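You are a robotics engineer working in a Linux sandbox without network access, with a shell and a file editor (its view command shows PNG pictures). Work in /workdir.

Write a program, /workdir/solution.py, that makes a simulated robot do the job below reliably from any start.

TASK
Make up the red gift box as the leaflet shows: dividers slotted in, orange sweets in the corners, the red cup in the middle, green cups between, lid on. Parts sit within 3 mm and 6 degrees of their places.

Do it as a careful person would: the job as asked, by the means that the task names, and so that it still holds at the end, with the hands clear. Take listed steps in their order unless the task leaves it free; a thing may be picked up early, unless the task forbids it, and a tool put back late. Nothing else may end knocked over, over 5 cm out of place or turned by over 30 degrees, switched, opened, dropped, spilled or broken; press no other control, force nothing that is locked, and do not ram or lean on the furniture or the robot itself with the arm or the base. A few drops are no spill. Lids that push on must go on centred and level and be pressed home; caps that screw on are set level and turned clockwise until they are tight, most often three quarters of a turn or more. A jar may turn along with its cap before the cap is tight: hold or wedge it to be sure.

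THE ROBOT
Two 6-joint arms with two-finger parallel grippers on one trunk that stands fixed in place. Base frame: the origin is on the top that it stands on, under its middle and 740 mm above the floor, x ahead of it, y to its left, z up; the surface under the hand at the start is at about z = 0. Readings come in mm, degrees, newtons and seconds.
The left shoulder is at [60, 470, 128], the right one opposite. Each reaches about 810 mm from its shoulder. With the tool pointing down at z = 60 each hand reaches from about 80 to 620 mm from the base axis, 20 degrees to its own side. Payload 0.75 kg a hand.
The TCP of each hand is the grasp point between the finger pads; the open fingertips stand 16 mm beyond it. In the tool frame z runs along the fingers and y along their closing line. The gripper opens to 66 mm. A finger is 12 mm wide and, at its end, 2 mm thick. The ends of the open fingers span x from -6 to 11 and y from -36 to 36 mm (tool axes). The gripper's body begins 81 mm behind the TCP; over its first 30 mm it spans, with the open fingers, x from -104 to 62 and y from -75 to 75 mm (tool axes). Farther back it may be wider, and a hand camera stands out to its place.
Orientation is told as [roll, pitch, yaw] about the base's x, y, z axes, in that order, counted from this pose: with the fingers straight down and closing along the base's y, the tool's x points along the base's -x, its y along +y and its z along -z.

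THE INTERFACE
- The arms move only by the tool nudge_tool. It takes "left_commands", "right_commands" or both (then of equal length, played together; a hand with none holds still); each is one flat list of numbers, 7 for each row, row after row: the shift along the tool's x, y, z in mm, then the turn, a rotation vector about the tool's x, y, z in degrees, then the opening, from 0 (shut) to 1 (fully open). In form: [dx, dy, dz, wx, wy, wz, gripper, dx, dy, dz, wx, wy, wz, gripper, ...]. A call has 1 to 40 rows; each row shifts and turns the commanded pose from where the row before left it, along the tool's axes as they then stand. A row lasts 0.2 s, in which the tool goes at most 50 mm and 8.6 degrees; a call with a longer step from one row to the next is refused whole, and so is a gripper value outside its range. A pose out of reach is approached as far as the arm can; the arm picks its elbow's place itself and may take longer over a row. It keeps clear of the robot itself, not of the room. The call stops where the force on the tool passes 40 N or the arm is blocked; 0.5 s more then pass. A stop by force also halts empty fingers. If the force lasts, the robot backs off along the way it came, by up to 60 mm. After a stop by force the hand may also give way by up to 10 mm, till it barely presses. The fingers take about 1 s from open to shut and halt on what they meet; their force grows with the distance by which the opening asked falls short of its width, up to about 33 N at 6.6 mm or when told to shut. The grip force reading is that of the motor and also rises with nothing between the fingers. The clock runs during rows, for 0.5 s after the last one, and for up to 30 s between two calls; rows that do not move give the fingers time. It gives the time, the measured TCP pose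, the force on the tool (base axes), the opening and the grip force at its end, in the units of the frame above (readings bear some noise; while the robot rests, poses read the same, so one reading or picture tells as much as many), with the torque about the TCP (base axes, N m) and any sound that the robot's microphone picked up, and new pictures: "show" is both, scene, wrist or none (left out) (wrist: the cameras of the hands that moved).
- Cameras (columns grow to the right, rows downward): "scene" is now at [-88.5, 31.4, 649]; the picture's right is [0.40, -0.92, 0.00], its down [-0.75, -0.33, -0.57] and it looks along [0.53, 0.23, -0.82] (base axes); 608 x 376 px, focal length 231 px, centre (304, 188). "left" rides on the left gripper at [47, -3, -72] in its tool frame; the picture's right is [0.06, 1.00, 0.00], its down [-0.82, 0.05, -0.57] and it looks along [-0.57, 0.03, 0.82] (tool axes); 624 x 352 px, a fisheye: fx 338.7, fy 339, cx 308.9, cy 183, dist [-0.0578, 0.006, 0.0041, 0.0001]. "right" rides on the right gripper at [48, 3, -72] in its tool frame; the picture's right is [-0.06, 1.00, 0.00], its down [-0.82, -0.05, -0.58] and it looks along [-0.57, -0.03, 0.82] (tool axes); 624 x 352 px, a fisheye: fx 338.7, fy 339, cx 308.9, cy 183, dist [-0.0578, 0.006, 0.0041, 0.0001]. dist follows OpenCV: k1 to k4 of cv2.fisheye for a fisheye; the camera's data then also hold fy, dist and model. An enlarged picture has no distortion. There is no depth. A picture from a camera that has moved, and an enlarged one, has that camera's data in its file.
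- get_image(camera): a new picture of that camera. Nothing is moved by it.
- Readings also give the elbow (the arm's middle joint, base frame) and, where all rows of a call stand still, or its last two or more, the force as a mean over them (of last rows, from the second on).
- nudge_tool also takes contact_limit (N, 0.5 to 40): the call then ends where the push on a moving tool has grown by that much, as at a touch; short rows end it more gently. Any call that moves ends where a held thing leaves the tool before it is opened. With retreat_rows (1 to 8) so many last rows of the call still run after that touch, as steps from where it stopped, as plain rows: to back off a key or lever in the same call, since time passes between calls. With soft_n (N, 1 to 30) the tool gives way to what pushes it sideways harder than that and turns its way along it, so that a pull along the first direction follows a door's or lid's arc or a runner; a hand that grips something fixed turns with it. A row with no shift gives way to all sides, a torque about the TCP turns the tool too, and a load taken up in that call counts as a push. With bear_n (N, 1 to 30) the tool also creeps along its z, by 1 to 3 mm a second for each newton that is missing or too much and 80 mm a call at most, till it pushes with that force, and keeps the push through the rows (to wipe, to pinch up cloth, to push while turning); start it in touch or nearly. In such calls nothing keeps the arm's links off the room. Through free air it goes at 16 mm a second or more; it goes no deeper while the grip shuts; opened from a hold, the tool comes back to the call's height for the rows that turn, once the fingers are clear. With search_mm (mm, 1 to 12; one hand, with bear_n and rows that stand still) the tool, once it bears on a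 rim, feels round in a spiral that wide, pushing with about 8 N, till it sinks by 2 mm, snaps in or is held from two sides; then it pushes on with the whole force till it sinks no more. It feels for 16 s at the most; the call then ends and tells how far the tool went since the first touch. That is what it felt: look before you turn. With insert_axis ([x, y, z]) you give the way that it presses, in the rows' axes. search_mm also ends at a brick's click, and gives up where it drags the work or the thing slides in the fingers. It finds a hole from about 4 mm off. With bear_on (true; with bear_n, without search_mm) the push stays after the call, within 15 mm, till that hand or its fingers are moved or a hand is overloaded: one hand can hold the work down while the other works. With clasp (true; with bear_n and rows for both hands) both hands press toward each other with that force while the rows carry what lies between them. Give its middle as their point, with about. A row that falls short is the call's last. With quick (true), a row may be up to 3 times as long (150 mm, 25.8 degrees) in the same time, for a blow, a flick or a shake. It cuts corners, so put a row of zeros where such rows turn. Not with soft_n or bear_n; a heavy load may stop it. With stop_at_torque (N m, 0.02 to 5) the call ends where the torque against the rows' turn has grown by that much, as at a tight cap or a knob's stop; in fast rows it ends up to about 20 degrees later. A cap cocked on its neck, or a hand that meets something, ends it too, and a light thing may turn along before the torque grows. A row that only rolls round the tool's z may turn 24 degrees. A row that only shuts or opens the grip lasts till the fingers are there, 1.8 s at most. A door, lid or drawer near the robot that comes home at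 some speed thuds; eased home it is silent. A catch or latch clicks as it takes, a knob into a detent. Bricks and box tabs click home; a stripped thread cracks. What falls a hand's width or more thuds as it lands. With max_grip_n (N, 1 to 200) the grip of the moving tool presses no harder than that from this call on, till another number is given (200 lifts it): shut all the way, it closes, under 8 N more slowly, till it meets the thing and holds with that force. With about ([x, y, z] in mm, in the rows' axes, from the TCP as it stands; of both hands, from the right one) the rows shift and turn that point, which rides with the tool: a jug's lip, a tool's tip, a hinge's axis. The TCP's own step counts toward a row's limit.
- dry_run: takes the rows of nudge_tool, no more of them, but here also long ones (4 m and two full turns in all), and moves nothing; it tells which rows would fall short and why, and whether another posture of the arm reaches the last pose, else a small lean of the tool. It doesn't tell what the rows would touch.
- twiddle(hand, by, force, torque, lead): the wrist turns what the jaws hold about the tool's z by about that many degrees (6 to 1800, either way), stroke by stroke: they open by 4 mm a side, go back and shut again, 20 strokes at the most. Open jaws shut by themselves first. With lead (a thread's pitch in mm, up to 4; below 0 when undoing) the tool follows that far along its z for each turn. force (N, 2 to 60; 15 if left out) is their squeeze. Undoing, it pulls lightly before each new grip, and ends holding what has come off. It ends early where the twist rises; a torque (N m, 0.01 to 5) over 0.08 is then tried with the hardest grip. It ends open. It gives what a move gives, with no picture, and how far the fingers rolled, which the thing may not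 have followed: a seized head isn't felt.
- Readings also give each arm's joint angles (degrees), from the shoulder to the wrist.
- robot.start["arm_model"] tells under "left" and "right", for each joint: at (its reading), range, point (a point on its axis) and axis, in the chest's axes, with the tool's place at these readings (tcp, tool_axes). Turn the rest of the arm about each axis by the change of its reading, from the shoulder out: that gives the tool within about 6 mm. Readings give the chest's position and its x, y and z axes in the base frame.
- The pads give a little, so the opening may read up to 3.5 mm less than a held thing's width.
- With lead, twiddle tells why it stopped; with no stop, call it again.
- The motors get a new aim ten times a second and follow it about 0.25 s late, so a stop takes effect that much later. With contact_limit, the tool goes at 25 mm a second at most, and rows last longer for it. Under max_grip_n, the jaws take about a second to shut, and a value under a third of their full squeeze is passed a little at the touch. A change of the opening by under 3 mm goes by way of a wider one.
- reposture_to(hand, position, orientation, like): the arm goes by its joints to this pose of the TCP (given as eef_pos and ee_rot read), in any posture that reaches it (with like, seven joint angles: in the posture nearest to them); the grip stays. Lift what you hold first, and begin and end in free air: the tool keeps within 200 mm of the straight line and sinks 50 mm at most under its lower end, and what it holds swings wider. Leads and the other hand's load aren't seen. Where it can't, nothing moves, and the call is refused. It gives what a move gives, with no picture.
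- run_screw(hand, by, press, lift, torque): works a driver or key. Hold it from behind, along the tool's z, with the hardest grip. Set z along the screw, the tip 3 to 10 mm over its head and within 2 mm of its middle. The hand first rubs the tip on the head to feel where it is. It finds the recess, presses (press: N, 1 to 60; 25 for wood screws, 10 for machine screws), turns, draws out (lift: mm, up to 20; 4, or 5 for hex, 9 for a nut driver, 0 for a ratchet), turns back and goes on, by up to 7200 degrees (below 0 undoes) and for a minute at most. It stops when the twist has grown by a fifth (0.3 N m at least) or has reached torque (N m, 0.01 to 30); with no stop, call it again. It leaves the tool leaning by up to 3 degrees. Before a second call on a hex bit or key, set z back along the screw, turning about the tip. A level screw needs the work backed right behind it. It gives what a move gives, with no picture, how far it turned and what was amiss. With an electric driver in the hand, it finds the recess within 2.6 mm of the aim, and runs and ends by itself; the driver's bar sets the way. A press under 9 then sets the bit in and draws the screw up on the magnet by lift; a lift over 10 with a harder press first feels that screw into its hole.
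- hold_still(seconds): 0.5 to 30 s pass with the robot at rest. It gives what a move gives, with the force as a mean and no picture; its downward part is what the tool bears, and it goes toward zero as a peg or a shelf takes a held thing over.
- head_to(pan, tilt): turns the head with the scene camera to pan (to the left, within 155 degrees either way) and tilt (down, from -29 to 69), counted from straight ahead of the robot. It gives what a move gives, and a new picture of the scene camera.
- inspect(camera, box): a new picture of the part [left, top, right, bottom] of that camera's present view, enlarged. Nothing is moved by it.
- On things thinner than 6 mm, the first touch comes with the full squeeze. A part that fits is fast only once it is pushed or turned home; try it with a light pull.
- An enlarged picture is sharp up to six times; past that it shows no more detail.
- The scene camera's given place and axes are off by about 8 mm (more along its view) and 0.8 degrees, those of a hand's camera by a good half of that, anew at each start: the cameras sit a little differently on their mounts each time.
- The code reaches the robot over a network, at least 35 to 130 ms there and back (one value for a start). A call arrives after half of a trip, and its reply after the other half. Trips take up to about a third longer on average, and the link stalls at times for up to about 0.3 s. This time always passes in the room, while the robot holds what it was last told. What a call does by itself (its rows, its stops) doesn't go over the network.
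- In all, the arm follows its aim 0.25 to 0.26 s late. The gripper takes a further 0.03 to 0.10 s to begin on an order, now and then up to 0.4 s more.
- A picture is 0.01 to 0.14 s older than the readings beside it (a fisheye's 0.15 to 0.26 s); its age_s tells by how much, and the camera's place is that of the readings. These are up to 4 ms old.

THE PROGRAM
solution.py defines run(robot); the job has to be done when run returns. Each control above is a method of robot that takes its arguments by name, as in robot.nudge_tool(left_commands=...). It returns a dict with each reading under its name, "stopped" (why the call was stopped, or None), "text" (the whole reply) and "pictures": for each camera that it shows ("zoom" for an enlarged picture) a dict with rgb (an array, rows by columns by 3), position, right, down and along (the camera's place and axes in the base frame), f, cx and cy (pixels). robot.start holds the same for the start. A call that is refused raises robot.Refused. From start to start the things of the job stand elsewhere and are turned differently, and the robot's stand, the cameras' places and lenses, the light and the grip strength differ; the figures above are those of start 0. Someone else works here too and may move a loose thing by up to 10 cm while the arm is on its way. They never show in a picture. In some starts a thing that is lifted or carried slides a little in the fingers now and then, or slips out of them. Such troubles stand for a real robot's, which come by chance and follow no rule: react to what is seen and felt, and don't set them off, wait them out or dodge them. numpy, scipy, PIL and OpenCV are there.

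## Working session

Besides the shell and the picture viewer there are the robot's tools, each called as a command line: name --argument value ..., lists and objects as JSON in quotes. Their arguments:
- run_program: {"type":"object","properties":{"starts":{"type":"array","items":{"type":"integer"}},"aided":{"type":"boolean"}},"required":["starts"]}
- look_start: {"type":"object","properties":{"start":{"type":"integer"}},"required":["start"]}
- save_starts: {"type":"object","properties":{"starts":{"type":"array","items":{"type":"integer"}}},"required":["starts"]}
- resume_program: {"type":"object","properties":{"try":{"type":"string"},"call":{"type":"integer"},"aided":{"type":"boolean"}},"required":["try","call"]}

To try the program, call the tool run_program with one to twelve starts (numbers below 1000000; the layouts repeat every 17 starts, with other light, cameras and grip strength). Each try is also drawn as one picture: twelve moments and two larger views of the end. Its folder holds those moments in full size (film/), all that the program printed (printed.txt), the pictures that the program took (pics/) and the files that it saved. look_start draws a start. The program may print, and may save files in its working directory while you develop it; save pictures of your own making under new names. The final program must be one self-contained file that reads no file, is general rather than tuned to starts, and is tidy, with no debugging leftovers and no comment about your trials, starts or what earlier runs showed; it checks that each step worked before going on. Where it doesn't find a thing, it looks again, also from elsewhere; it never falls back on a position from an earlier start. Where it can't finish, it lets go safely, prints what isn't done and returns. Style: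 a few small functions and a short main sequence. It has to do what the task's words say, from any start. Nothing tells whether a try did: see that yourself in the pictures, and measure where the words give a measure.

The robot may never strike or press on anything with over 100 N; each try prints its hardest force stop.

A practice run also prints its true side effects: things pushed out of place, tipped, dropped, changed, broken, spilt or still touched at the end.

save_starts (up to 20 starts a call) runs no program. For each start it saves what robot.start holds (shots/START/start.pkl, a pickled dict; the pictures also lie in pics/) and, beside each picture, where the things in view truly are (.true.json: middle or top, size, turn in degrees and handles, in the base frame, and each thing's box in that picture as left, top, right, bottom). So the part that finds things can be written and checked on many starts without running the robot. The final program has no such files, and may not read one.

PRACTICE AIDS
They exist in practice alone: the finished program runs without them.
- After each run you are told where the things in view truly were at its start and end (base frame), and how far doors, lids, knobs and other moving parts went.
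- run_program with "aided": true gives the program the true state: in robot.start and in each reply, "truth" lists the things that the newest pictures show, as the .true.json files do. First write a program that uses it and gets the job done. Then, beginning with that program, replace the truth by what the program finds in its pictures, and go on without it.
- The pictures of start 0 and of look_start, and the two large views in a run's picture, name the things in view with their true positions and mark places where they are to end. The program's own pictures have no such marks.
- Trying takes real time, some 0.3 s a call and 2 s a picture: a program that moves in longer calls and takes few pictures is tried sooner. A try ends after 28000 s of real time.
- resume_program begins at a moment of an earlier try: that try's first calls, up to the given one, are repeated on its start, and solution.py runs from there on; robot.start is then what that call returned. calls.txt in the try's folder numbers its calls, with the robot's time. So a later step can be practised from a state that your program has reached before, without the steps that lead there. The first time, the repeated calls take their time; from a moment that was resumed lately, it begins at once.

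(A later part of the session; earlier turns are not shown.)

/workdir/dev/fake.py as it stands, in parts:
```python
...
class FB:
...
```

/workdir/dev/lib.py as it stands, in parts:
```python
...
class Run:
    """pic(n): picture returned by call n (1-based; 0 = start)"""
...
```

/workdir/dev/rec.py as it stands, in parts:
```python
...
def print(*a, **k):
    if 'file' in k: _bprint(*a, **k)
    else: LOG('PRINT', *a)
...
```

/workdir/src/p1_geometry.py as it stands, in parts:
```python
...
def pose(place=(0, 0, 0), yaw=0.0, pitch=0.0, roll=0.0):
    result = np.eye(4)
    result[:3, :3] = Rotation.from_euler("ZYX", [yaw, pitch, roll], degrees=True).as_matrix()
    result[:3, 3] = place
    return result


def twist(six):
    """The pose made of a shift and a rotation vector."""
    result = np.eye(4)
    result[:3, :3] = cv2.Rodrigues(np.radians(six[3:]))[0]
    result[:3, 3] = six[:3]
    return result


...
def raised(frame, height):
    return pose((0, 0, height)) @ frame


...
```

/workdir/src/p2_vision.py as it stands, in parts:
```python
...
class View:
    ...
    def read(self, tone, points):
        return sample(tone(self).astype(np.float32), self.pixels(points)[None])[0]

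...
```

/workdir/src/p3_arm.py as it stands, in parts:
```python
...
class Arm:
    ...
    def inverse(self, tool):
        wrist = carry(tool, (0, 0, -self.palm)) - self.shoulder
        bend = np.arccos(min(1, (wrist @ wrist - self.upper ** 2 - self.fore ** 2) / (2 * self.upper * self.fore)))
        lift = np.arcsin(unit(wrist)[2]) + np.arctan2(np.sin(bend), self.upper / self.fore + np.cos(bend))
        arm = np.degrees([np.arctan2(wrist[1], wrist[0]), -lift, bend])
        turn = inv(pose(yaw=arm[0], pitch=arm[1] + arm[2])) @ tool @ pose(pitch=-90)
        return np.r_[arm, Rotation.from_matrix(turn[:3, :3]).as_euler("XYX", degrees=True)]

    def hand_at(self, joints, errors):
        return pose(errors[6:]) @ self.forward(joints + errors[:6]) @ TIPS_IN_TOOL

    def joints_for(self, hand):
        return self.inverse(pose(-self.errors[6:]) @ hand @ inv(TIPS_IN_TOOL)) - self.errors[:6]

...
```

```bash
cd /workdir && cat src/p3_arm.py
```

```text
# ---------------------------------------------------------------- arms
# A hand's frame lies between the fingertips: z runs back up the fingers, y along their closing line and
# x away from the camera. With the fingers straight down and no yaw it is parallel to the base frame.

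TIPS_IN_TOOL = pose((3, 0, 16), pitch=180)
SINKING_LEAD = np.array([0, -0.05, -0.3, 0, 0, 0])
RISING_LEAD = np.array([0, -1.5, -0.9, 0, 0, 0])
HOP = np.array([0, -2.5, -1.2, 0, 0.9, 0])
TRAVEL_Z = 110.0


class Arm:
    """One arm, driven in joint space so that its joints' friction and its readings' errors can be offset."""

    def __init__(self, robot, side, readings):
        self.robot, self.side, self.readings = robot, side, readings
        model = robot.start["arm_model"][side]
        chain = np.array([model["point"][1], model["point"][3], model["point"][5], model["tcp"]])
        self.shoulder = chain[0] + robot.start["chest position"]
        self.upper, self.fore, self.palm = norm(np.diff(chain, axis=0), axis=1)
        self.errors, self.sightings = np.zeros(9), []
        self.limits = np.delete(model["range"], 2, axis=0).T
        self.opening, self.lead = FULL_GAP, SINKING_LEAD
        self.held = self.taken_at = None
        self.lens, self.gains = View(robot.start["pictures"][side]), white_balance(robot.start["pictures"][side])
        self.mount = inv(self.hand) @ self.lens.frame
        self.restart()

    def forward(self, joints):
        elbow = pose(self.shoulder, *joints[:2]) @ pose((self.upper, 0, 0), 0, *joints[2:4])
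        return elbow @ pose((self.fore, 0, 0), 0, *joints[4:]) @ pose((self.palm, 0, 0), pitch=90)

    def inverse(self, tool):
        wrist = carry(tool, (0, 0, -self.palm)) - self.shoulder
        bend = np.arccos(min(1, (wrist @ wrist - self.upper ** 2 - self.fore ** 2) / (2 * self.upper * self.fore)))
        lift = np.arcsin(unit(wrist)[2]) + np.arctan2(np.sin(bend), self.upper / self.fore + np.cos(bend))
        arm = np.degrees([np.arctan2(wrist[1], wrist[0]), -lift, bend])
        turn = inv(pose(yaw=arm[0], pitch=arm[1] + arm[2])) @ tool @ pose(pitch=-90)
        return np.r_[arm, Rotation.from_matrix(turn[:3, :3]).as_euler("XYX", degrees=True)]

    def hand_at(self, joints, errors):
        return pose(errors[6:]) @ self.forward(joints + errors[:6]) @ TIPS_IN_TOOL

    def joints_for(self, hand):
        return self.inverse(pose(-self.errors[6:]) @ hand @ inv(TIPS_IN_TOOL)) - self.errors[:6]

    def reaches(self, *hands):
        joints = np.array([self.joints_for(hand) for hand in hands])
        return ((joints > self.limits[0] + 4) & (joints < self.limits[1] - 4)).all() and joints[:, 2].min() > 22

    @property
    def joints(self):
        tool = pose(self.readings[self.side + "_eef_pos"], *self.readings[self.side + "_ee_rot"][::-1])
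        return self.inverse(tool @ pose(pitch=180))

    @property
    def gap(self):
        return self.readings[self.side + "_finger_gap"]

    @property
    def hand(self):
        return self.hand_at(self.joints, self.errors)

    @property
    def load(self):
        """The pose of the thing in the fingers."""
        return self.hand @ self.held

    def restart(self):
        """Give the arm an absolute aim where it stands, from which the relative rows can be counted."""
        self.aim = self.joints + SINKING_LEAD
        tool = self.forward(self.aim) @ pose(pitch=180)
        angles = Rotation.from_matrix(tool[:3, :3]).as_euler("xyz", degrees=True)
        self.readings.update(self.robot.reposture_to(
            hand=self.side, position=tool[:3, 3].tolist(), orientation=angles.tolist(),
            like=list(self.readings[self.side + "_joint angles"])))

    def play(self, path, **options):
        """Command these joint angles, one row each."""
        tools = [self.forward(joints) for joints in [self.aim, *path]]
        rows = [[*untwist(inv(a) @ b), self.opening / FULL_GAP] for a, b in zip(tools, tools[1:])]
        for first in range(0, len(rows), 40):
            commands = {self.side + "_commands": np.ravel(rows[first:first + 40]).tolist()}
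            reply = self.robot.nudge_tool(**commands, **options)
            self.readings.update(reply)
            if reply["stopped"]:
                if "left the tool" in reply["stopped"]:
                    self.held = None
                self.restart()
                raise Trouble(reply["stopped"])
        self.aim = path[-1]

    def line(self, *hands, step=12.0):
        """Move the hand through these poses along straight lines."""
        path = []
        for start, end in zip([self.hand, *hands], hands):
            change = untwist(inv(start) @ end)
            count = int(max(norm(change[:3]) / step, norm(change[3:]) / 3)) + 1
            path += [self.joints_for(start @ twist(change * (row + 1) / count)) for row in range(count)]
        self.play(path + self.lead)

    def slide(self, height, lead, step):
        heights = np.linspace(0, height, int(abs(height) / step) + 2)[1:]
        self.play([lead + self.joints_for(raised(self.hand, rise)) for rise in heights])

    def lift(self, height):
        self.slide(height, np.where(RISING_LEAD, RISING_LEAD, self.aim - self.joints), 8)

    def sink(self, depth):
        self.slide(-depth, self.aim - self.joints, 4)

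    def is_at(self, hand, within):
        miss = carry(pose(yaw=-yaw_of(hand)), (self.hand - hand)[:3, 3])
        return (abs(miss) < within).all() and abs(untwist(inv(hand) @ self.hand)[3:]).max() < 0.5 * within[1]

    def settle(self, hand, within, tries=14):
        """Bring the hand there. Friction is only even while it sinks, so each correction begins with a hop."""
        self.line(hand, step=8)
        goal = self.joints_for(hand)
        for _ in range(tries):
            if self.is_at(hand, within):
                return
            self.play([goal + self.lead + HOP * share for share in (1, 1, 0.5, 0)])
            self.lead = (self.lead + 0.5 * (goal - self.joints)).clip(-1.5, 1.2)

    def swing(self, hand):
        """Go there by the joints. The wrist rolls at the end of the way that is farther from the worktop's edges."""
        goal, path = self.joints_for(hand) + SINKING_LEAD, [self.aim]
        roll_first = abs(self.hand[0, 3] - 270) < abs(hand[0, 3] - 270)
        extra = np.r_[np.zeros(5), (goal - self.aim)[5] - (goal - self.aim)[5].clip(-45, 45)]
        for joints in (self.aim + extra if roll_first else goal - extra, goal):
            tools = [self.forward(between) for between in np.linspace(path[-1], joints, 9)]
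            steps = np.array([untwist(inv(a) @ b) for a, b in zip(tools, tools[1:])])
            count = int(8 * max(norm(steps[:, :3], axis=1).max() / 35, norm(steps[:, 3:], axis=1).max() / 8)) + 1
            path += list(np.linspace(path[-1], joints, count + 1)[1:])
        self.lead = SINKING_LEAD
        self.play(path[1:] + [goal])

    def go(self, hand):
        """Rise clear of the work, cross over and come down to this pose."""
        if self.hand[2, 3] < TRAVEL_Z - 12:
            self.lift(TRAVEL_Z - self.hand[2, 3])
        self.swing(raised(hand, max(0, TRAVEL_Z - hand[2, 3])))
        if hand[2, 3] < TRAVEL_Z:
            self.line(hand, hand)

    def park(self):
        """Get out of the scene camera's and the other arm's way."""
        home = pose((300, self.shoulder[1] * 1.05, 230))
        if norm((self.hand - home)[:3, 3]) > 50:
            self.go(pose((260, self.shoulder[1] * 0.5, 200), yaw=-np.sign(self.shoulder[1]) * 45))
            self.swing(home)
            self.restart()

    def grip(self, opening, force=200):
        self.opening = opening
        self.play([self.aim] * 3, max_grip_n=force)

    def take(self, thing, widths, force=200):
        """Shut the fingers on the thing at this pose, and tell whether they halt between these widths."""
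        self.grip(0, force)
        if widths[0] < self.gap < widths[1]:
            self.held, self.taken_at = inv(self.hand) @ thing, self.hand
        return self.held is not None

    def let_go(self, margin=12):
        """Open by this much, draw back and open fully."""
        self.held = None
        self.grip(min(self.gap + margin, FULL_GAP))
        self.lift(50)
        self.grip(FULL_GAP)

    def view(self, point=None, radius=0.0):
        """A picture from the hand's camera, enlarged round a point if one is given."""
        if point is None:
            picture = self.robot.get_image(camera=self.side)["pictures"][self.side]
        else:
            whole = self.lens
            whole.frame = self.hand @ self.mount
            middle = whole.pixels(point)
            half = min(radius * whole.focal[0] / norm(point - whole.frame[:3, 3]), whole.size[1] / 2)
            middle = middle.clip(half, whole.size - half)
            box = [int(value) for value in (*(middle - half), *(middle + half))]
            picture = self.robot.inspect(camera=self.side, box=box)["pictures"]["zoom"]
        return View(picture, self.gains, self.hand @ self.mount, (self.hand, self.gap))

    def find_fingers(self):
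        """Work out where the camera sits from how it sees the open fingers."""
        view = self.view()
        view.fingers = None
        found = max((fit([view], FINGERS, self.hand @ pose((0.4 * depth, 0, -depth)), (8, 8, 8, 0.3, 0.3, 0.3), 40)
                     for depth in (-8, 0, 8)), key=lambda result: result.share)
        if found.share > 0.75:
            self.mount = inv(found.frame) @ view.frame
        return found.share > 0.75

    def learn(self, hand):
        """Refit the joints' and the shoulder's errors to all sightings so far, this true hand pose among them."""
        self.sightings.append((self.joints, inv(hand)))
        weights = np.r_[np.full(len(self.sightings) - 1, len(self.sightings) ** -0.5), 3]

        def misses(errors):
            off = [weight * untwist(seen @ self.hand_at(joints, errors)) / (2, 2, 2, 0.5, 0.5, 0.5)
                   for weight, (joints, seen) in zip(weights, self.sightings)]
            return np.concatenate([*off, errors / (1.5, 1.5, 2, 3, 3, 3, 6, 6, 3)])

        self.errors = least_squares(misses, self.errors).x
```

```bash
cd /workdir && cat src/p4_bench.py src/p5_dividers.py
```

```text
# ---------------------------------------------------------------- the worktop

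ON_TABLE = (8, 8, 0.01, 0.01, 0.01, 3)


def square(frame, half, z):
    return carry(frame, grid((-half, half), (-half, half), [z]).reshape(-1, 3))


class Bench:
    """Both arms, the scene camera and the box that they all refer to."""

    def __init__(self, robot):
        self.robot, readings = robot, dict(robot.start)
        self.arms = self.left, self.right = Arm(robot, "left", readings), Arm(robot, "right", readings)
        self.correction, self.box = np.eye(4), None
        picture = robot.head_to(pan=0, tilt=62)["pictures"]["scene"]
        self.scene, self.gains = View(picture), white_balance(picture)

    def view(self, points):
        """The scene camera's picture, enlarged round these points."""
        pixels = self.scene.pixels(carry(inv(self.correction), points)).clip(0, self.scene.size)
        box = [int(value) for value in (*pixels.min(0), *pixels.max(0))]
        view = View(self.robot.inspect(camera="scene", box=box)["pictures"]["zoom"], self.gains)
        view.frame = self.correction @ view.frame
        return view

    def park(self):
        for arm in self.arms:
            arm.park()

    def survey(self):
        return [self.view(grid(xs, ys, [20]).reshape(-1, 3))
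                for xs in ((-70, 260), (230, 640)) for ys in ((-500, 20), (-20, 500))]

    def find(self, shape, level=0.0, count=1, spread=ON_TABLE, share=0.65):
        views = self.survey()
        fits = [fit(views, shape, frame, spread, 8) for frame in likely_places(views, shape, level, count + 2)]
        return [found.frame for found in fits if found.share > share][:count]

    def box_view(self):
        """A close view of the box, which also keeps its pose up to date."""
        for _ in range(2):
            view = self.view(square(self.box, 120, RIM_Z))
            found = fit([view], BOX, self.box, ON_TABLE, 12)
            if found.share > 0.3:
                self.box = found.frame
                return view
            for moved in self.find(BOX, share=0.3):
                self.box = moved @ pose(yaw=90 * round((yaw_of(self.box) - yaw_of(moved)) / 90))
        raise Trouble("the box is not in sight")

    def calibrate(self):
        """Find the box, level the scene camera on it and let each hand see it from several sides."""
        for arm in self.arms:
            arm.find_fingers()
            arm.park()
        loose = (15, 15, 10, 1, 1, 3)
        boxes = self.find(BOX, spread=loose)
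        if not boxes:
            raise Trouble("the box is not in sight")
        seen = fit([self.view(square(boxes[0], 120, RIM_Z))], BOX, boxes[0], loose, 8).frame
        self.box = pose((*seen[:2, 3], 0), yaw_of(seen))
        self.correction = self.box @ inv(seen)
        for arm in self.arms:
            heading = np.degrees(np.arctan2(*(self.box[:2, 3] - arm.shoulder[:2])[::-1]))
            for turn, back, pitch in ((0, 70, 0), (-100, 20, 10), (100, 20, 10), (0, 130, -30)):
                hand = pose(self.box[:3, 3], heading + turn) @ pose((-back, 0, 130), pitch=pitch)
                if arm.reaches(hand):
                    arm.go(hand)
                    self.sight(arm)
            arm.park()

    def sight(self, arm):
        """Tell the arm where its hand truly is, from how its camera sees the box."""
        found = fit([arm.view()], BOX, self.box, (20, 20, 15, 4, 4, 4), 25 if arm.sightings else 60)
        if found.share > 0.55:
            arm.learn(self.box @ inv(found.frame) @ arm.hand)
        return found.share > 0.55



# ---------------------------------------------------------------- dividers

ROCKING = (0.05, 0.05, 5, 0.01, 4, 0.02)


def watch_box(bench):
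    """Put the right hand's camera where it sees the box across a corner."""
    bench.left.park()
    bench.box_view()
    post = bench.box @ pose(yaw=62) @ pose((-165, 0, 175), pitch=-35)
    if not bench.right.is_at(post, (25, 25, 25)):
        bench.right.go(post)
    bench.sight(bench.right)


def both_views(bench):
    """The box as the scene camera and the watching hand see it."""
    above = bench.box_view()
    aside = bench.right.view(carry(bench.box, (0, 0, RIM_Z)), 135)
    found = fit([aside], BOX, bench.box, (3, 3, 3, 0.5, 0.5, 0.5), 12)
    if found.share > 0.3:
        aside.frame = bench.box @ inv(found.frame) @ aside.frame
    return [above, aside]


def end_offsets(divider, place):
    """How far the ends of a divider's lower edge are from where they would be at this place."""
    ends = DIVIDER_HALF * [(1, 0, -1), (-1, 0, -1)]
    return carry(inv(place) @ divider, ends) - ends


def find_divider(bench, upward):
    for divider in bench.find(DIVIDER, RACK_Z, 4):
        if abs((inv(bench.box) @ divider)[:2, 3]).max() > BOX_HALF:
            if notches_up(bench.view(square(divider, 60, 14)), divider) == upward:
                return divider @ pose(yaw=180)
    raise Trouble("no fitting divider is in sight")


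def take_divider(arm, divider):
    hold = pose((0, 0, -1), pitch=-15)
    arm.go(raised(divider @ hold, 50))
    found = fit([arm.view()], DIVIDER, divider, (8, 8, 1, 0.3, 0.3, 3), 40)
    if found.share < 0.6:
        raise Trouble("the divider is no longer where it was")
    arm.grip(22)
    arm.settle(found.frame @ hold, (2, 1, 2))
    if not arm.take(found.frame, (1, 6)):
        raise Trouble("the fingers missed the divider")
    arm.lift(45)


def see_held(bench, shape, spread):
    """See where the divider is in the fingers, in which it may have rocked."""
    arm, views = bench.left, both_views(bench)
    found = max((fit(views, shape, arm.load @ pose(pitch=rock), spread, 12) for rock in (0, -5, 5, -10, 10)),
                key=lambda result: result.share)
    if found.share < 0.25:
        raise Trouble("the divider is not where the fingers should hold it")
    arm.held = inv(arm.hand) @ found.frame


def line_up(bench, slot):
    """Hold the divider just over its grooves."""
    arm = bench.left
    for _ in range(4):
        see_held(bench, LIFTED_DIVIDER, (6, 6, 6, 1, 4, 3))
        above = raised(bench.box @ slot, RIM_Z - FLOOR_Z + 3.5)
        if (abs(end_offsets(arm.load, above)) < (0.6, 1.4, 2.5)).all():
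            return
        arm.settle(above @ inv(arm.held), (0.45, 0.8, 1.5))


def slide_in(bench, slot):
    """Slide the held divider down its grooves. An end that catches tips it: then draw it out and aim afresh."""
    arm, shift = bench.left, -0.3
    arm.go(raised(bench.box @ slot, 60) @ inv(arm.held))
    for _ in range(6):
        line_up(bench, slot @ pose((shift, 0, 0)))
        for height in (40, 33, 16, -2):
            arm.sink((arm.load - slot)[2, 3] - height)
            see_held(bench, SLOTTED_DIVIDER, ROCKING)
            ends = end_offsets(arm.load, bench.box @ slot)[:, 2]
            if np.ptp(ends) > 7:
                break
        if ends.max() < 10:
            return arm.let_go()
        shift = -0.6 * np.sign(ends[0] - ends[1])
        arm.lift(56 - ends.min())
    raise Trouble("the divider does not go into its grooves")


def is_slotted(bench, slot):
    watch_box(bench)
    found = fit(both_views(bench), SLOTTED_DIVIDER, bench.box @ slot, (0.05, 0.3, 3, 0.01, 1, 0.1), 8)
    return found.share > 0.4 and abs(end_offsets(found.frame, bench.box @ slot)).max() < 3


def put_divider(bench, slot, upward):
    """Fill this slot with a divider whose notches point up, or down."""
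    if is_slotted(bench, slot):
        return
    if bench.left.held is None:
        take_divider(bench.left, find_divider(bench, upward))
    slide_in(bench, slot)
    if not is_slotted(bench, slot):
        raise Trouble("the divider is not seated")
```

```bash
cd /workdir && cat src/p6_sweets.py src/p7_lid.py src/p8_main.py; cat dev/ed.py; cat build.sh
```

```text
# ---------------------------------------------------------------- sweets

LEAN = 22.0
SWEET_FORCE = 10
UPRIGHT = (0.01, 0.01, 0.01)
FINGER_POINTS = np.array([(x * (5 + 0.3 * up), y * (31 + 0.5 * up), up)
                          for up in range(0, 70, 10) for x in (-1, 1) for y in (-1, 1)])
BODY_POINTS = np.array([(x, y * half, z) for x, half, z in ((104, 35, 97), (65, 35, 97), (30, 75, 97), (-30, 75, 97),
                                                           (-62, 15, 82), (104, 35, 160), (0, 40, 240))
                        for y in (-1, 0, 1)])


def sweet_hold(kind, yaw, lean):
    """The hand's pose on a sweet that stands at the origin."""
    return pose((0, 0, 20 if kind is LADDU else 23), yaw, lean)


def loose_sweets(bench):
    """The kind and pose of each sweet outside the box, the clearest first."""
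    views, sweets = bench.survey(), []
    for frame in likely_places(views, ANY_SWEET, 2, 45):
        view = min(views, key=lambda view: abs(view.pixels(frame[:3, 3]) / view.size - 0.5).max())
        kind = kind_of_sweet(view, frame)
        if kind and abs((inv(bench.box) @ frame)[:2, 3]).max() > BOX_HALF + 10:
            found = fit([view], kind, frame, (8, 8, 1, *UPRIGHT), 10)
            if found.share > (0.25 if kind is GREEN_CUP else 0.52):
                sweets.append((found.share, kind, found.frame))
    return [sweet[1:] for sweet in sorted(sweets, key=lambda sweet: -sweet[0])]


def clearance(bench, points, others):
    """How near these points come to the box, the other sweets, the camera's mast and the arms' bases."""
    posts = [(0, 0, 45, 700), *((*arm.shoulder[:2], 115, 200) for arm in bench.arms),
             *((*other[:2, 3], 23, 42) for other in others)]
    gaps = [np.maximum(norm(points[:, :2] - (x, y), axis=1) - radius, points[:, 2] - top) for x, y, radius, top in posts]
    gaps.append(np.maximum(abs(carry(inv(bench.box), points)[:, :2]).max(1) - BOX_HALF, points[:, 2] - RIM_Z))
    return np.min(gaps)


def best_grasp(bench, arm, kind, sweet, others, leans):
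    """The hand pose with the most room round it, and its score. The hand's body is kept over the work."""
    work = np.vstack([square(bench.box, BOX_HALF, 0), [(120, -300, 0), (120, 300, 0), (400, -250, 0)]])
    work = cv2.convexHull(work[:, :2].astype(np.float32))
    best = (-np.inf, None)
    for yaw, lean in grid(range(0, 360, 15), leans).reshape(-1, 2):
        hand = sweet @ sweet_hold(kind, yaw, lean)
        if arm.reaches(hand, raised(hand, TRAVEL_Z - 20)):
            body = carry(hand, BODY_POINTS)
            room = clearance(bench, np.vstack([carry(hand, FINGER_POINTS), body]), others)
            beyond = np.mean([max(0, -cv2.pointPolygonTest(work, point[:2].tolist(), True)) for point in body])
            score = min(room, 14) - 0.1 * beyond - 0.01 * abs(arm.joints_for(hand)[5])
            best = max(best, (score, hand), key=lambda option: option[0])
    return best


def cell_hold(arm, kind, box, cell):
    """The hand's pose on a sweet in this cell: fingers on a diagonal, leaning away from the walls."""
    holds = [sweet_hold(kind, yaw, LEAN) for yaw in (45, 135, 225, 315)
             if carry(pose(yaw=-yaw), cell[:3, 3])[0] <= -0.5 * norm(cell[:2, 3])]
    holds = [hold for hold in holds if arm.reaches(box @ cell @ hold, raised(box @ cell @ hold, TRAVEL_Z - 25))]
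    return min(holds, key=lambda hold: abs(arm.joints_for(box @ cell @ hold)[5]), default=None)


def above_dividers(hand, box, opening):
    """The hand, raised so far that fingers which stand this far apart have room in a cell's corners."""
    return raised(hand, max(0, box[2, 3] + opening - 14.5 - hand[2, 3]))


def grip_sweet(arm, kind, sweet, hand, opening):
    """Grip the sweet, lower down if the fingers meet it above its widest part."""
    arm.grip(opening)
    arm.settle(raised(hand, 20), (1.5, 1.5, 4))
    for lower in (0, 4):
        arm.settle(raised(hand, -lower), (1.2, 1.5, 1.2))
        if arm.take(sweet, (34.9, 46), SWEET_FORCE):
            arm.held[1, 3] = 0
            return
        arm.grip(opening)
    raise Trouble(f"the fingers missed the {kind.name}")


def take_sweet(arm, kind, sweet, hand):
    arm.go(raised(hand, 38))
    found = fit([arm.view()], kind, sweet, (10, 10, 4, *UPRIGHT), 50)
    if found.share < 0.55:
        raise Trouble(f"the {kind.name} is no longer where it was")
    grip_sweet(arm, kind, found.frame, found.frame @ inv(sweet) @ hand, 56)


def pass_on(bench, arm, kind, others):
    """Set the held sweet down on a free place between the robot and the box, within reach of both hands."""
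    spots = grid(range(100, 200, 10), range(-40, 110, 10), [0]).reshape(-1, 3)
    spot = max(spots, key=lambda spot: min(clearance(bench, spot[None], others), 70) - 0.1 * abs(spot[1]))
    _, hand = best_grasp(bench, arm, kind, pose(spot), others, [np.degrees(np.arccos(min(1, arm.hand[2, 2])))])
    arm.go(raised(hand, 12 - (hand @ arm.held)[2, 3]))
    arm.sink(arm.load[2, 3] + 1)
    arm.let_go()


def fetch_sweet(bench, kind, cell):
    """Take the handiest sweet of this kind. A hand that cannot bring it to the cell passes it on."""
    sweets, options = loose_sweets(bench), []
    for sweet in (frame for its_kind, frame in sweets if its_kind is kind):
        others = [frame for _, frame in sweets if frame is not sweet]
        for arm in bench.arms:
            if cell_hold(arm, kind, bench.box, cell) is not None:
                options.append((*best_grasp(bench, arm, kind, sweet, others, [LEAN]), arm, sweet, others, True))
            score, hand = best_grasp(bench, arm, kind, sweet, others, [0, LEAN])
            options.append((score - 6, hand, arm, sweet, others, False))
    if not any(option[1] is not None for option in options):
        raise Trouble(f"no {kind.name} is in sight and in reach")
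    _, hand, arm, sweet, others, direct = max(options, key=lambda option: option[0])
    take_sweet(arm, kind, sweet, hand)
    if not direct:
        pass_on(bench, arm, kind, others)
        arm.park()


def see_cell(bench, arm, kind, sweet):
    """The poses of the box and of a sweet in or over it, both as this hand sees them."""
    view, hand = arm.view(), arm.hand
    box = fit([view], BOX, bench.box, (5, 5, 4, 0.7, 0.7, 1), 25)
    found = fit([view], kind, sweet, (4, 4, 3, *UPRIGHT), 25)
    if box.share < 0.4 or found.share < 0.3:
        raise Trouble(f"the {kind.name} and its cell are not both in sight")
    arm.learn(bench.box @ inv(box.frame) @ hand)
    return arm.hand @ inv(hand) @ box.frame, arm.hand @ inv(hand) @ found.frame


def lower_sweet(bench, arm, kind, cell, hold):
    box, sweet = see_cell(bench, arm, kind, arm.load)
    hand = box @ cell @ hold
    hand[:3, 3] += (box @ cell - hand @ inv(arm.hand) @ sweet)[:3, 3]
    hand = above_dividers(hand, box, arm.gap + 5)
    arm.settle(raised(hand, 32), (1.5, 1.5, 3))
    arm.settle(hand, (0.8, 1, 1.5))
    arm.let_go(5)


def set_in_cell(bench, arm, kind, cell):
    """Set the sweet down in the middle of its cell, and take it up again for as long as it is off."""
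    hold = cell_hold(arm, kind, bench.box, cell)
    arm.go(raised(bench.box @ cell @ hold, 58))
    for _ in range(5):
        if arm.held is not None:
            lower_sweet(bench, arm, kind, cell, hold)
        box, sweet = see_cell(bench, arm, kind, bench.box @ cell)
        off = (inv(box @ cell) @ sweet)[:2, 3]
        if norm(off) < 2:
            return
        sweet, opening = box @ cell @ pose((*off, 0)), 42 if kind is LADDU else 45
        grip_sweet(arm, kind, sweet, above_dividers(sweet @ hold, box, opening), opening)
        arm.lift(50)
    raise Trouble(f"the {kind.name} does not stay in the middle of its cell")


def is_filled(view, place):
    """Whether a sweet's top shows in the middle of this cell."""
    return view.read(fried, carry(place, grid(range(-8, 9, 2), range(-8, 9, 2), [28]).reshape(-1, 3))).mean() > 0.5


def put_sweet(bench, kind, cell):
    bench.park()
    filled = is_filled(bench.box_view(), bench.box @ cell)
    arms = [arm for arm in bench.arms if cell_hold(arm, kind, bench.box, cell) is not None]
    for _ in range(4):
        for arm in arms:
            if filled or arm.held is not None:
                return set_in_cell(bench, arm, kind, cell)
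        fetch_sweet(bench, kind, cell)
    raise Trouble(f"no hand can bring the {kind.name} to its cell")


# ---------------------------------------------------------------- lid

def knob_hold(arm, lid, box):
    """A hold on the knob, in the lid's frame, with which the hand reaches both the lid and the box."""
    for hold in (pose((0, 0, 17), yaw, pitch) for pitch in (0, -12, -24) for yaw in (-45, -90, 0)):
        if arm.reaches(*(raised(place @ hold, height) for place in (lid, box) for height in (0, TRAVEL_Z - 17))):
            return hold
    raise Trouble("the lid is out of reach")


def take_lid(bench, lid):
    arm = bench.left
    hold = knob_hold(arm, lid, bench.box)
    arm.go(raised(lid @ hold, 80))
    found = fit([arm.view()], LID, lid, (10, 10, 4, 1, 1, 3), 40)
    if found.share < 0.5:
        raise Trouble("the lid is no longer where it was")
    arm.grip(36)
    arm.settle(found.frame @ hold, (1, 1.5, 2))
    if not arm.take(found.frame, (8, 22)):
        raise Trouble("the fingers missed the knob")


def see_lid(bench, lid):
    views = [bench.view(square(bench.box, 120, RIM_Z)), bench.right.view(carry(bench.box, (0, 0, RIM_Z)), 135)]
    found = fit(views, LID, lid, (6, 6, 6, 3, 3, 3), 25)
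    if found.share < 0.35:
        raise Trouble("the lid is not in sight over the box")
    return found.frame


def corner_offsets(lid, place):
    return abs(square(inv(place) @ lid, BOX_HALF, 0) - square(pose(), BOX_HALF, 0)).max(0)


def lower_lid(bench, seat):
    """Hold the lid centred and level just over the rim, then press it home."""
    arm, above = bench.left, raised(seat, LID_RIB + 5)
    arm.go(raised(above, 14) @ inv(arm.held))
    for _ in range(4):
        arm.held = inv(arm.hand) @ see_lid(bench, arm.load)
        if (corner_offsets(arm.load, above) < (1.1, 1.1, 3)).all():
            break
        arm.settle(above @ inv(arm.held), (0.7, 0.8, 1.5))
    arm.sink(arm.load[2, 3] - seat[2, 3] + 4)
    arm.let_go(19)


def put_lid(bench):
    watch_box(bench)
    if bench.left.held is None:
        lids = bench.find(LID) or bench.find(LID, RIM_Z)
        if not lids:
            raise Trouble("the lid is not in sight")
        take_lid(bench, lids[0])
    seat = raised(bench.box, RIM_Z - LID_RIB)
    lower_lid(bench, seat)
    bench.left.park()
    lid = see_lid(bench, seat)
    if norm((lid - seat)[:2, 3]) > 2.2 or corner_offsets(lid, seat)[2] > 3:
        take_lid(bench, lid)
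        raise Trouble("the lid is not seated")

# ---------------------------------------------------------------- the job

def steps():
    """What there is to do, in the leaflet's order: a name, a function and its arguments."""
    yield "finding the box", Bench.calibrate, ()
    for yaw, side in ((-90, -1), (-90, 1), (0, -1), (0, 1)):
        yield "divider", put_divider, (pose(yaw=yaw) @ pose((0, side * GROOVE, FLOOR_Z + DIVIDER_HALF[2])), yaw != 0)
    for kind, cells in ((RED_CUP, [(0, 0)]), (GREEN_CUP, [(1, 0), (0, 1), (0, -1), (-1, 0)]),
                        (LADDU, [(1, 1), (1, -1), (-1, 1), (-1, -1)])):
        for x, y in cells:
            yield kind.name, put_sweet, (kind, pose((x * CELL_PITCH, y * CELL_PITCH, FLOOR_Z)))
    yield "lid", put_lid, ()


def attempt(bench, name, step, arguments):
    """Try a step until it works, clearing the view between the tries."""
    for _ in range(5):
        try:
            for arm in bench.arms:
                if arm.held is None and arm.opening < FULL_GAP:
                    arm.let_go(5)
            step(bench, *arguments)
            return True
        except (Trouble, bench.robot.Refused) as trouble:
            print(f"{name}: {trouble}")
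    return False


def clear_hands(bench):
    """Put back whatever is still held and withdraw."""
    for arm in bench.arms:
        if arm.held is not None:
            arm.go(raised(arm.taken_at, 30))
            arm.settle(arm.taken_at, (1, 1, 2))
            arm.let_go()
    bench.park()


def run(robot):
    bench = Bench(robot)
    to_do = list(steps())
    while to_do and attempt(bench, *to_do[0]):
        del to_do[0]
    attempt(bench, "hands", clear_hands, ())
    if to_do:
        print("Not done:", ", ".join(name for name, _, _ in to_do))
class F:
    def __init__(s,name): import glob; s.p=glob.glob(f'/workdir/src/{name}*')[0] if '/' not in name else name; s.t=open(s.p).read()
    def rep(s,a,b):
        assert s.t.count(a)==1,(s.t.count(a),a)
        s.t=s.t.replace(a,b); open(s.p,'w').write(s.t); return s
    def cut(s,a,b,new):
        i=s.t.index(a); j=s.t.index(b,i) if b else len(s.t); s.t=s.t[:i]+new+s.t[j:]; open(s.p,'w').write(s.t); return s
#!/bin/bash
# usage: build.sh [extra files...]  (dev build: sources + extras); no extras = final build
cd /workdir; cat src/p*.py "$@" > solution.py && python3 - <<'P'
import ast, builtins, symtable
src=open('solution.py').read(); g={}; exec(compile(src,'solution.py','exec'),g)
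def walk(t):
    for s in t.get_symbols():
        if t.get_name()!="top" and s.is_global() and s.is_referenced() and s.get_name() not in g and not hasattr(builtins,s.get_name()): print('UNDEFINED',s.get_name(),'in',t.get_name())
    for c in t.get_children(): walk(c)
walk(symtable.symtable(src,'s','exec')); print('built',src.count('\n'),'lines')
P
date
```

```bash
cd /workdir && cat dev/rec.py dev/lib.py dev/score.py dev/t22.py dev/fake.py dev/t20.py; ls; ls runs* 2>/dev/null | head -40; nproc; df -h . | tail -1
```

```text
# ======================= development recorder (not part of the final program)
import sys as _sys, pickle as _pickle, traceback as _tb, time as _time
np.set_printoptions(linewidth=200, formatter={'float': '{:.1f}'.format})
_LOGF = None
_REC = None
def LOG(*a):
    print(f"[{len(_REC.calls)}]", *a, file=_LOGF, flush=True)
class _Recorder:
    def __init__(s, robot):
        s._robot, s.start, s.Refused, s.calls = robot, robot.start, robot.Refused, []
    def __getattr__(s, name):
        def call(**kw):
            try:
                r = getattr(s._robot, name)(**kw)
            except s.Refused as e:
                s.calls.append((name, kw, str(e))); LOG('REFUSED', name, str(e)); raise
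            s.calls.append((name, kw, _strip(r)))
            for p in (r.get('pictures') or {}).values(): p['call'] = len(s.calls)
            extra = [l for l in r.get('text', '').split('\n') if not l.startswith(('left_', 'right_', 'time_s', 'chest', 'head pan', 'taken', 'stops so far', 'stopped in', 'left joints allow', 'right joints allow')) and 'times; it has' not in l and l.strip()]
            if extra: LOG('NOTE', name, extra)
            return r
        return call
def _strip(r):
    r = dict(r); r['pictures'] = {c: {k: v for k, v in p.items() if k != 'rgb'} for c, p in (r.get('pictures') or {}).items()}
    return r
_main = run
def run(robot):
    global _LOGF, _REC
    _LOGF = open('log.txt', 'w'); _REC = _Recorder(robot); t0 = _time.time(); c0 = _time.process_time()
    try:
        _main(_REC)
    except Exception:
        LOG(''.join(l for l in _tb.format_exc().splitlines(True) if '~' not in l and '^^' not in l)); print('CRASH', _tb.format_exc()[-150:])
    finally:
        LOG('real', round(_time.time() - t0), 'cpu', round(_time.process_time() - c0))
        _pickle.dump((_strip(robot.start), _REC.calls), open('rec.pkl', 'wb'))
_fit = fit; _FITS = []; _vinit = View.__init__
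def _vinit2(s, picture, gains=1.0, *a):
    _vinit(s, picture, gains, *a); s.call, s.gains = picture.get('call', 0), gains
View.__init__ = _vinit2
_NAMES = {'box': 'red gift box', 'lid': 'window lid', 'divider': 'gold divider', 'red cup': 'cup of fried coils', 'green cup': 'cup of fried rings', 'orange sweet': 'orange laddu'}
def _true(shape, frame):
    T = _REC.calls[-1][2].get('truth') if isinstance(_REC.calls[-1][2], dict) else None
    ts = [t for t in T or [] if t['name'] == _NAMES.get(shape.name)]
    if not ts: return ''
    t = min(ts, key=lambda t: norm(t['centre'] - frame[:3, 3]))
    return 'true %d %d %d y%d t%d' % (*t['centre'], t['yaw'], t['tilt'])
def fit(views, shape, guess, spread, reach=0):
    f = _fit(views, shape, guess, spread, reach)
    quiet = shape is FINGERS or _sys._getframe(1).f_code.co_name in ('loose_sweets', 'both_views', 'box_view', '<genexpr>')
    if len(views) < 4:
        if not quiet or (shape is BOX and f.share < .4): LOG('  fit#%d' % len(_FITS), shape.name, '%.2f' % f.share, untwist(inv(guess) @ f.frame), 'at', f.frame[:3, 3], _true(shape, f.frame))
        _FITS.append(([k for k, v in globals().items() if v is shape][0], guess, spread, reach, f.frame, [(v.call, v.gains, v.frame, v.fingers) for v in views]))
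        _pickle.dump(_FITS, open('fits.pkl', 'wb'))
    return f
if 'end_offsets' in globals():
    _eo = end_offsets
    def end_offsets(*a):
        r = _eo(*a); LOG('    ends', *r); return r
_settle = Arm.settle
def _settle2(s, hand, *a, **k):
    n = len(_REC.calls); r = _settle(s, hand, *a, **k); LOG('    settle', len(_REC.calls) - n, (s.hand - hand)[:3, 3], 'at', hand[:3, 3]); return r
Arm.settle = _settle2
_grip = Arm.grip
def _grip2(s, o, *a):
    _grip(s, o, *a)
    if o == 0: LOG('    grip', s.side, s.gap)
Arm.grip = _grip2
if 'loose_sweets' in globals():
    _ls = loose_sweets
    def loose_sweets(*a):
        r = _ls(*a); LOG('  sweets', *['%s%d,%d' % (x[0].name[0], *x[1][:2, 3]) for x in r]); return r
_bprint = print
def print(*a, **k):
    if 'file' in k: _bprint(*a, **k)
    else: LOG('PRINT', *a)
_steps = steps
def steps():
    L = list(_steps()); return L[:1] + L[1 + globals().get('SKIP', 0):]
_attempt = attempt
def attempt(b, *s):
    LOG('STEP', s[0], *[x[:2, 3] for x in s[2] if isinstance(x, np.ndarray)]); return _attempt(b, *s)
import sys,pickle,json,glob,os
import numpy as np
from PIL import Image
src=''.join(open(f).read() for f in sorted(glob.glob('/workdir/src/p*.py')))
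exec(src)
np.set_printoptions(suppress=True, precision=1, linewidth=200)
def load(run):
    st,calls=pickle.load(open(glob.glob(f'/workdir/runs/{run}*/rec.pkl')[0],'rb'))
    return st,calls
class Run:
    """pic(n): picture returned by call n (1-based; 0 = start)"""
    def __init__(s,run):
        s.dir=glob.glob(f'/workdir/runs/{run}')[0]; s.start,s.calls=pickle.load(open(s.dir+'/rec.pkl','rb'))
        for c in s.start['pictures']:
            f=f'{s.dir}/pics/000_{c}.png'
            if os.path.exists(f): s.start['pictures'][c]['rgb']=np.array(Image.open(f))[...,:3]
    def pic(s,n,cam=None):
        ps=s.calls[n-1][2]['pictures']; cam=cam or list(ps)[0]
        ns=[i+1 for i,c in enumerate(s.calls) if isinstance(c[2],dict) and cam in c[2]['pictures']]
        fs=sorted((f for f in glob.glob(f'{s.dir}/pics/*_{cam}.png') if '/000_' not in f),key=lambda f:int(os.path.basename(f).split('_')[0]))
        return dict(ps[cam],rgb=np.array(Image.open(fs[ns.index(n)]))[...,:3])
    def shots(s,camera): return [i+1 for i,c in enumerate(s.calls) if c[1].get('camera')==camera]
def save(im,name='a'): Image.fromarray(np.clip(im,0,255).astype(np.uint8)).save(f'/workdir/dev/{name}.png')
def tile(ims,cols=2):
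    ims=[np.dstack([i*255]*3) if i.ndim==2 else i for i in ims]
    h=max(i.shape[0] for i in ims); w=max(i.shape[1] for i in ims); rows=(len(ims)+cols-1)//cols
    o=np.zeros((rows*h,cols*w,3))
    for k,i in enumerate(ims): o[k//cols*h:k//cols*h+i.shape[0],k%cols*w:k%cols*w+i.shape[1]]=i[...,:3]
    return o
def draw(v,items,im=None):
    im=v.rgb.copy() if im is None else im
    for shape,F in items:
        o=shape.outline(carry(inv(F),v.frame[:3,3])); P=carry(F,o[:,0])
        for u in v.pixels(P)[v.shows(P)]: cv2.circle(im,tuple(int(x) for x in np.round(u*16)),10,(0,255,255),-1,cv2.LINE_AA,4)
    return im
def getfit(R,k):
    name,guess,spread,reach,F,vs=pickle.load(open(R.dir+'/fits.pkl','rb'))[k]
    return [View(R.pic(c),g,fr,fi) for c,g,fr,fi in vs],globals()[name],guess,spread,reach,F
# score.py RUNPREFIX : judge aided runs from the last truth of each thing; summarise troubles
exec(open('/workdir/dev/lib.py').read())
def judge(T):
    g=lambda n:[t for t in T if t['name']==n]; b=g('red gift box')
    if not b: return 'no box truth'
    B=pose((*b[0]['centre'][:2],0),wrap(b[0]['yaw'],90)); out=[]; ok=True
    for n,z,places in (('gold divider',20,[(29.5,0),(-29.5,0),(0,29.5),(0,-29.5)]),('cup of fried coils',22,[(0,0)]),('cup of fried rings',22,[(59,0),(0,59),(0,-59),(-59,0)]),('orange laddu',25,[(59,59),(59,-59),(-59,59),(-59,-59)]),('window lid',62.5,[(0,0)])):
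        e=[min([norm(carry(inv(B),t['centre'])-(*p,z)) for t in g(n)],default=99) for p in places]; ok&=max(e)<=3 and all(min(t.get('tilt',0),180-t.get('tilt',0))<6 for t in g(n)); out.append('%s %.1f'%(n.split()[-1][:3],max(e)))
    return ('OK  ' if ok else 'FAIL ')+' '.join(out)
if __name__=='__main__':
  for run in sorted(glob.glob('/workdir/runs/%s*'%sys.argv[1])):
    R=Run(os.path.basename(run)); Ts=[c[2].get('truth') or [] for c in R.calls if isinstance(c[2],dict) and c[1].get('camera')=='scene']
    Ts=[T for T in Ts if any(t['name']=='red gift box' for t in T)]
    print(os.path.basename(run),judge(Ts[-1]) if Ts else '',len(R.calls))
    for l in open(run+'/log.txt'):
        if 'PRINT' in l or 'NOTE' in l or 'Error' in l or 'REFUSED' in l: print('    ',l.replace('PRINT ','').replace('; the commanded pose is now the measured one','').strip()[:130])
exec(open('/workdir/dev/surveys.py').read())
class B: pass
n=0
for run,e,vs,box,T in surveys(sys.argv[1:]):
    b=B(); b.box=box; b.survey=lambda:vs; S=[(k.name[0],f[:2,3]) for k,f in loose_sweets(b)]; n+=len(T)
    miss=[(k,p[:2]) for k,p in T if not any(k==k2 and norm(p[:2]-q)<14 for k2,q in S)]; fal=[(k,q) for k,q in S if not any(k==k2 and norm(p[:2]-q)<14 for k2,p in T)]
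    if miss or fal: print(run,e,'miss',*['%s%d,%d'%(k,*p) for k,p in miss],'false',*['%s%d,%d'%(k,*p) for k,p in fal])
print(n)
class Fake:
    def __init__(s,st): s.start=st
    def reposture_to(s,**k): return {}
class FB:
    def __init__(s,R,box):
        s.arms=s.left,s.right=[Arm(Fake(R.start),sd,dict(R.start)) for sd in('left','right')]; s.box=box; s.doubted=[]
exec(open('/workdir/dev/lib.py').read()); exec(open('/workdir/dev/fake.py').read())
R=Run(sys.argv[1]); b=FB(R,None); cmd={}
rng=[tuple(map(int,a.split('-'))) for a in sys.argv[2:]]
for i,(n,kw,r) in enumerate(R.calls,1):
    if n=='reposture_to': cmd[kw['hand']]=pose(kw['position'],*kw['orientation'][::-1])@pose(pitch=180)
    for a in b.arms:
        sd=a.side
        if sd+'_commands' in kw:
            for row in np.reshape(kw[sd+'_commands'],(-1,7)): cmd[sd]=cmd[sd]@twist(row[:6])
            a.readings.update(r)
            if any(x<=i<=y for x,y in rng): print(i,sd[0],len(kw[sd+'_commands'])//7,'cmd',cmd[sd][:3,3].round(1),'pos',np.array(r[sd+'_eef_pos']),'J',a.joints,'lead',a.inverse(cmd[sd])-a.joints,np.array(r[sd+'_contact_force']))
build.sh
dev
pics
runs
shots
solution.py
src
start0
002_start1
003_start11
004_start11
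005_start11
006_start1
006_start7
007_start18
007_start21
007_start24
007_start33
007_start39
008_start21
009_start24
010_start24
011_start9
012_start26
013_start29
013_start30
014_start24
015_start26
016_start29
016_start30
017_start26
017_start29
018_start17
018_start19
018_start29
018_start30
019_start19
019_start26
019_start29
019_start30
020_start51
020_start52
020_start54
020_start55
020_start56
020_start57
020_start58
020_start59
2
/dev/vda        252G  3.8G   78G   5% /
```

```bash
cd /workdir && python3 dev/score.py 020; grep -h "settle" runs/020*/log.txt | awk '{print $3}' | sort -n | uniq -c; cat dev/surveys.py
```

```text
020_start51 FAIL div 0.7 coi 1.0 rin 1.3 lad 118.0 lid 279.7 723
     [549] orange sweet: no hand can bring the orange sweet to its cell
     [563] orange sweet: stopped in row 9 (left hand): the held thing left the tool
     [583] orange sweet: stopped in row 4 (left hand): the held thing left the tool
     [680] orange sweet: no hand can bring the orange sweet to its cell
     [716] orange sweet: stopped in row 5 (left hand): the held thing left the tool
     [723] Not done: orange sweet, orange sweet, orange sweet, lid
020_start52 OK  div 0.5 coi 1.4 rin 1.1 lad 2.3 lid 1.1 677
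     [288] red cup: stopped in row 10 (right hand): the held thing left the tool
     [601] orange sweet: stopped in row 11 (right hand): the held thing left the tool
020_start54 OK  div 1.5 coi 1.0 rin 2.0 lad 1.9 lid 1.1 613
     [353] green cup: the green cup is no longer where it was
020_start55 OK  div 1.6 coi 1.0 rin 1.4 lad 2.2 lid 0.5 760
     [358] green cup: the green cup is no longer where it was
     [459] NOTE nudge_tool ["right hand out of reach, approached as far as the arm can: row 1 (row 1: the arm can't take that pose from
     [530] orange sweet: the orange sweet and its cell are not both in sight
     [637] orange sweet: the fingers missed the orange sweet
020_start56 FAIL div 0.5 coi 1.4 rin 83.5 lad 272.9 lid 289.8 440
     [420] green cup: no green cup is in sight and in reach
     [425] green cup: no green cup is in sight and in reach
     [430] green cup: no green cup is in sight and in reach
     [435] green cup: no green cup is in sight and in reach
     [440] green cup: no green cup is in sight and in reach
     [440] Not done: green cup, orange sweet, orange sweet, orange sweet, orange sweet, lid
020_start57 OK  div 0.7 coi 1.0 rin 1.9 lad 1.5 lid 1.1 589
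     [387] green cup: stopped in row 8 (right hand): the held thing left the tool
020_start58 OK  div 0.7 coi 1.0 rin 2.2 lad 1.4 lid 1.1 635
020_start59 OK  div 1.1 coi 1.4 rin 2.2 lad 2.0 lid 0.5 713
     [484] orange sweet: stopped in row 12 (left hand): the held thing left the tool
     [498] orange sweet: the orange sweet is no longer where it was
020_start61 OK  div 0.7 coi 1.0 rin 1.5 lad 1.8 lid 1.1 631
020_start62 OK  div 0.7 coi 1.0 rin 2.0 lad 1.4 lid 1.1 740
     [445] orange sweet: stopped in row 4 (left hand): the held thing left the tool
     [644] orange sweet: stopped in row 1 (right hand): the held thing left the tool
020_start65 OK  div 0.7 coi 1.0 rin 1.8 lad 1.6 lid 1.1 623
020_start66 FAIL div 1.4 coi 1.0 rin 1.9 lad 264.8 lid 291.7 496
     [476] orange sweet: no orange sweet is in sight and in reach
     [481] orange sweet: no orange sweet is in sight and in reach
     [486] orange sweet: no orange sweet is in sight and in reach
     [491] orange sweet: no orange sweet is in sight and in reach
     [496] orange sweet: no orange sweet is in sight and in reach
     [496] Not done: orange sweet, orange sweet, orange sweet, orange sweet, lid
    295 1
    102 2
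    126 3
     42 4
     24 5
     15 6
      8 7
      2 8
      4 9
      3 11
      2 13
      1 14
     16 15
# collects the sweet surveys of aided runs: (run, call, views, box, truths in program frame)
exec(open('/workdir/dev/lib.py').read())
KN={'cup of fried coils':'r','cup of fried rings':'g','orange laddu':'o'}
def surveys(prefixes,every=3):
  for run in sorted(sum((glob.glob('/workdir/runs/%s*'%a) for a in prefixes),[])):
    R=Run(os.path.basename(run)); fs=pickle.load(open(R.dir+'/fits.pkl','rb')); sc=R.shots('scene'); seen=[]; box=None
    for f in fs:
        c,g,fr,fi=f[5][0]
        if fi is not None: continue
        if f[0]=='BOX': box=f[4]
        if f[0] in('LADDU','GREEN_CUP','RED_CUP'):
            e=c
            while e+1 in sc and e<c+3: e+=1
            if e in seen: continue
            seen.append(e)
            if (len(seen)-1)%every: continue
            corr=fr@inv(View(R.pic(c)).frame); vs=[View(R.pic(k),g) for k in range(e-3,e+1)]
            for v in vs: v.frame=corr@v.frame
            T={tuple(t['centre']):t for k in range(e-4,e+1) for t in R.calls[k-1][2].get('truth') or []}.values()
            tb=[t for t in T if t['name']=='red gift box']
            if not tb: continue
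            M=box@inv(pose((*tb[0]['centre'][:2],0),yaw_of(box)+wrap(tb[0]['yaw']-yaw_of(box),90)))
            yield os.path.basename(run),e,vs,box,[(KN[t['name']],carry(M,t['centre'])) for t in T if t['name'] in KN and abs(np.subtract(t['centre'],tb[0]['centre']))[:2].max()>100]
```

```bash
cd /workdir && for r in runs/020*; do grep -H "settle 1[0-9] " $r/log.txt | sed 's/runs.020_//; s/.log.txt//' ; done | head -70
```

```text
start52:[338]     settle 15 [0.6 -0.8 2.1] at [332.5 1.7 30.6]
start52:[663]     settle 13 [-0.4 0.4 0.2] at [327.3 4.5 70.6]
start54:[206]     settle 11 [0.1 -0.1 -1.2] at [320.6 -41.0 65.3]
start54:[567]     settle 15 [-0.1 0.6 2.5] at [267.3 -67.9 26.3]
start55:[458]     settle 15 [-0.1 0.3 2.0] at [344.9 104.3 25.5]
start55:[478]     settle 15 [-3.8 -0.9 -11.4] at [352.7 114.7 47.5]
start55:[493]     settle 15 [-1.4 1.1 -2.1] at [352.7 114.7 27.5]
start55:[511]     settle 15 [-4.2 -4.4 -14.5] at [348.4 108.0 58.4]
start55:[526]     settle 15 [-1.8 1.2 -1.0] at [348.4 108.0 26.4]
start55:[709]     settle 15 [-0.4 0.5 2.6] at [216.4 -24.8 25.9]
start56:[130]     settle 13 [-0.6 0.2 -0.2] at [353.8 8.5 69.4]
start56:[199]     settle 11 [-0.4 -0.4 0.9] at [324.3 -24.5 70.5]
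start56:[267]     settle 15 [0.8 -0.7 0.5] at [321.8 34.4 68.6]
start57:[489]     settle 15 [0.9 0.5 1.6] at [406.8 -45.2 26.3]
start58:[498]     settle 11 [-0.3 0.3 0.8] at [344.9 -18.7 25.8]
start58:[529]     settle 15 [0.2 0.4 1.4] at [347.7 -21.3 26.0]
start59:[534]     settle 15 [-0.0 0.0 2.2] at [370.6 117.0 26.3]
start61:[77]     settle 15 [-0.1 -0.3 -1.2] at [299.2 -8.7 66.5]
start61:[491]     settle 15 [1.2 0.6 1.6] at [383.3 57.8 26.2]
start62:[190]     settle 15 [0.2 0.4 -3.3] at [278.6 32.4 70.0]
start62:[484]     settle 15 [0.9 -0.4 3.3] at [334.2 117.2 26.4]
start62:[553]     settle 14 [-0.1 -0.5 1.0] at [332.9 6.5 26.6]
```

```bash
cd /workdir && cat > dev/t32.py <<'E'
exec(open('/workdir/dev/lib.py').read()); exec(open('/workdir/dev/fake.py').read())
import re
L=[];H=[]
for run in sorted(glob.glob('/workdir/runs/%s*'%sys.argv[1])):
    R=Run(os.path.basename(run)); b=FB(R,None); cmd={}
    S={int(m[1]):int(m[2]) for m in (re.match(r'\[(\d+)\]\s+settle (\d+)',l) for l in open(run+'/log.txt')) if m}
    for i,(n,kw,r) in enumerate(R.calls,1):
        if n=='reposture_to': cmd[kw['hand']]=pose(kw['position'],*kw['orientation'][::-1])@pose(pitch=180)
        for a in b.arms:
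            sd=a.side
            if sd+'_commands' in kw and isinstance(r,dict):
                for row in np.reshape(kw[sd+'_commands'],(-1,7)): cmd[sd]=cmd[sd]@twist(row[:6])
                a.readings.update(r)
                if i in S and 1<S[i]<9:
                    L.append(a.inverse(cmd[sd])-a.joints); j=a.joints
                    f=lambda w:(a.hand_at(j+np.r_[0,-2.5,-1.2,w,0],a.errors)-a.hand)[:3,3]
                    w=least_squares(lambda w:f(w)[:2],[0,0]).x
                    H.append([*w,f(w)[2],norm(f([0,.9])[:2]),norm(f([0,2.7])[:2]),*(a.joints_for(raised(a.hand,25))-j)])
np.set_printoptions(precision=2)
print(len(L)); print(np.percentile(L,[0,2,10,50,90,98,100],axis=0)); print(np.percentile(H,[0,10,50,90,100],axis=0))
E
python3 dev/t32.py 020; sed -n '/^\[459\]/p' runs/020_start55/log.txt | cut -c1-700
```

```text
319
[[-0.34 -0.87 -1.27 -0.52 -0.79 -0.56]
 [-0.22 -0.73 -0.85 -0.31 -0.57 -0.34]
 [-0.14 -0.54 -0.47 -0.2  -0.42 -0.22]
 [-0.01 -0.22 -0.08 -0.02 -0.1   0.01]
 [ 0.14  0.04  0.24  0.19  0.19  0.23]
 [ 0.27  0.24  0.5   0.27  0.5   0.48]
 [ 0.46  0.42  0.74  0.32  0.69  0.71]]
[[-1.95  1.59 11.75  2.57  0.   -0.   -4.57 -7.21 -2.55  3.32 -3.66]
 [-0.29  1.93 16.75  3.82  0.83 -0.   -3.44 -3.42 -0.41  3.51 -2.23]
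 [ 0.04  2.47 27.78  5.83  2.01  0.   -1.52 -2.51  0.06  3.96 -0.62]
 [ 0.95  3.27 30.99  9.16  3.61  0.   -0.73 -1.84  1.48  5.36  1.45]
 [ 1.69  3.62 33.16  9.7   4.55  0.    1.26 -1.59  2.92  7.21  3.34]]
[459] NOTE nudge_tool ["right hand out of reach, approached as far as the arm can: row 1 (row 1: the arm can't take that pose from this posture; short by 0.0 mm and 3.0 degrees)"]
```

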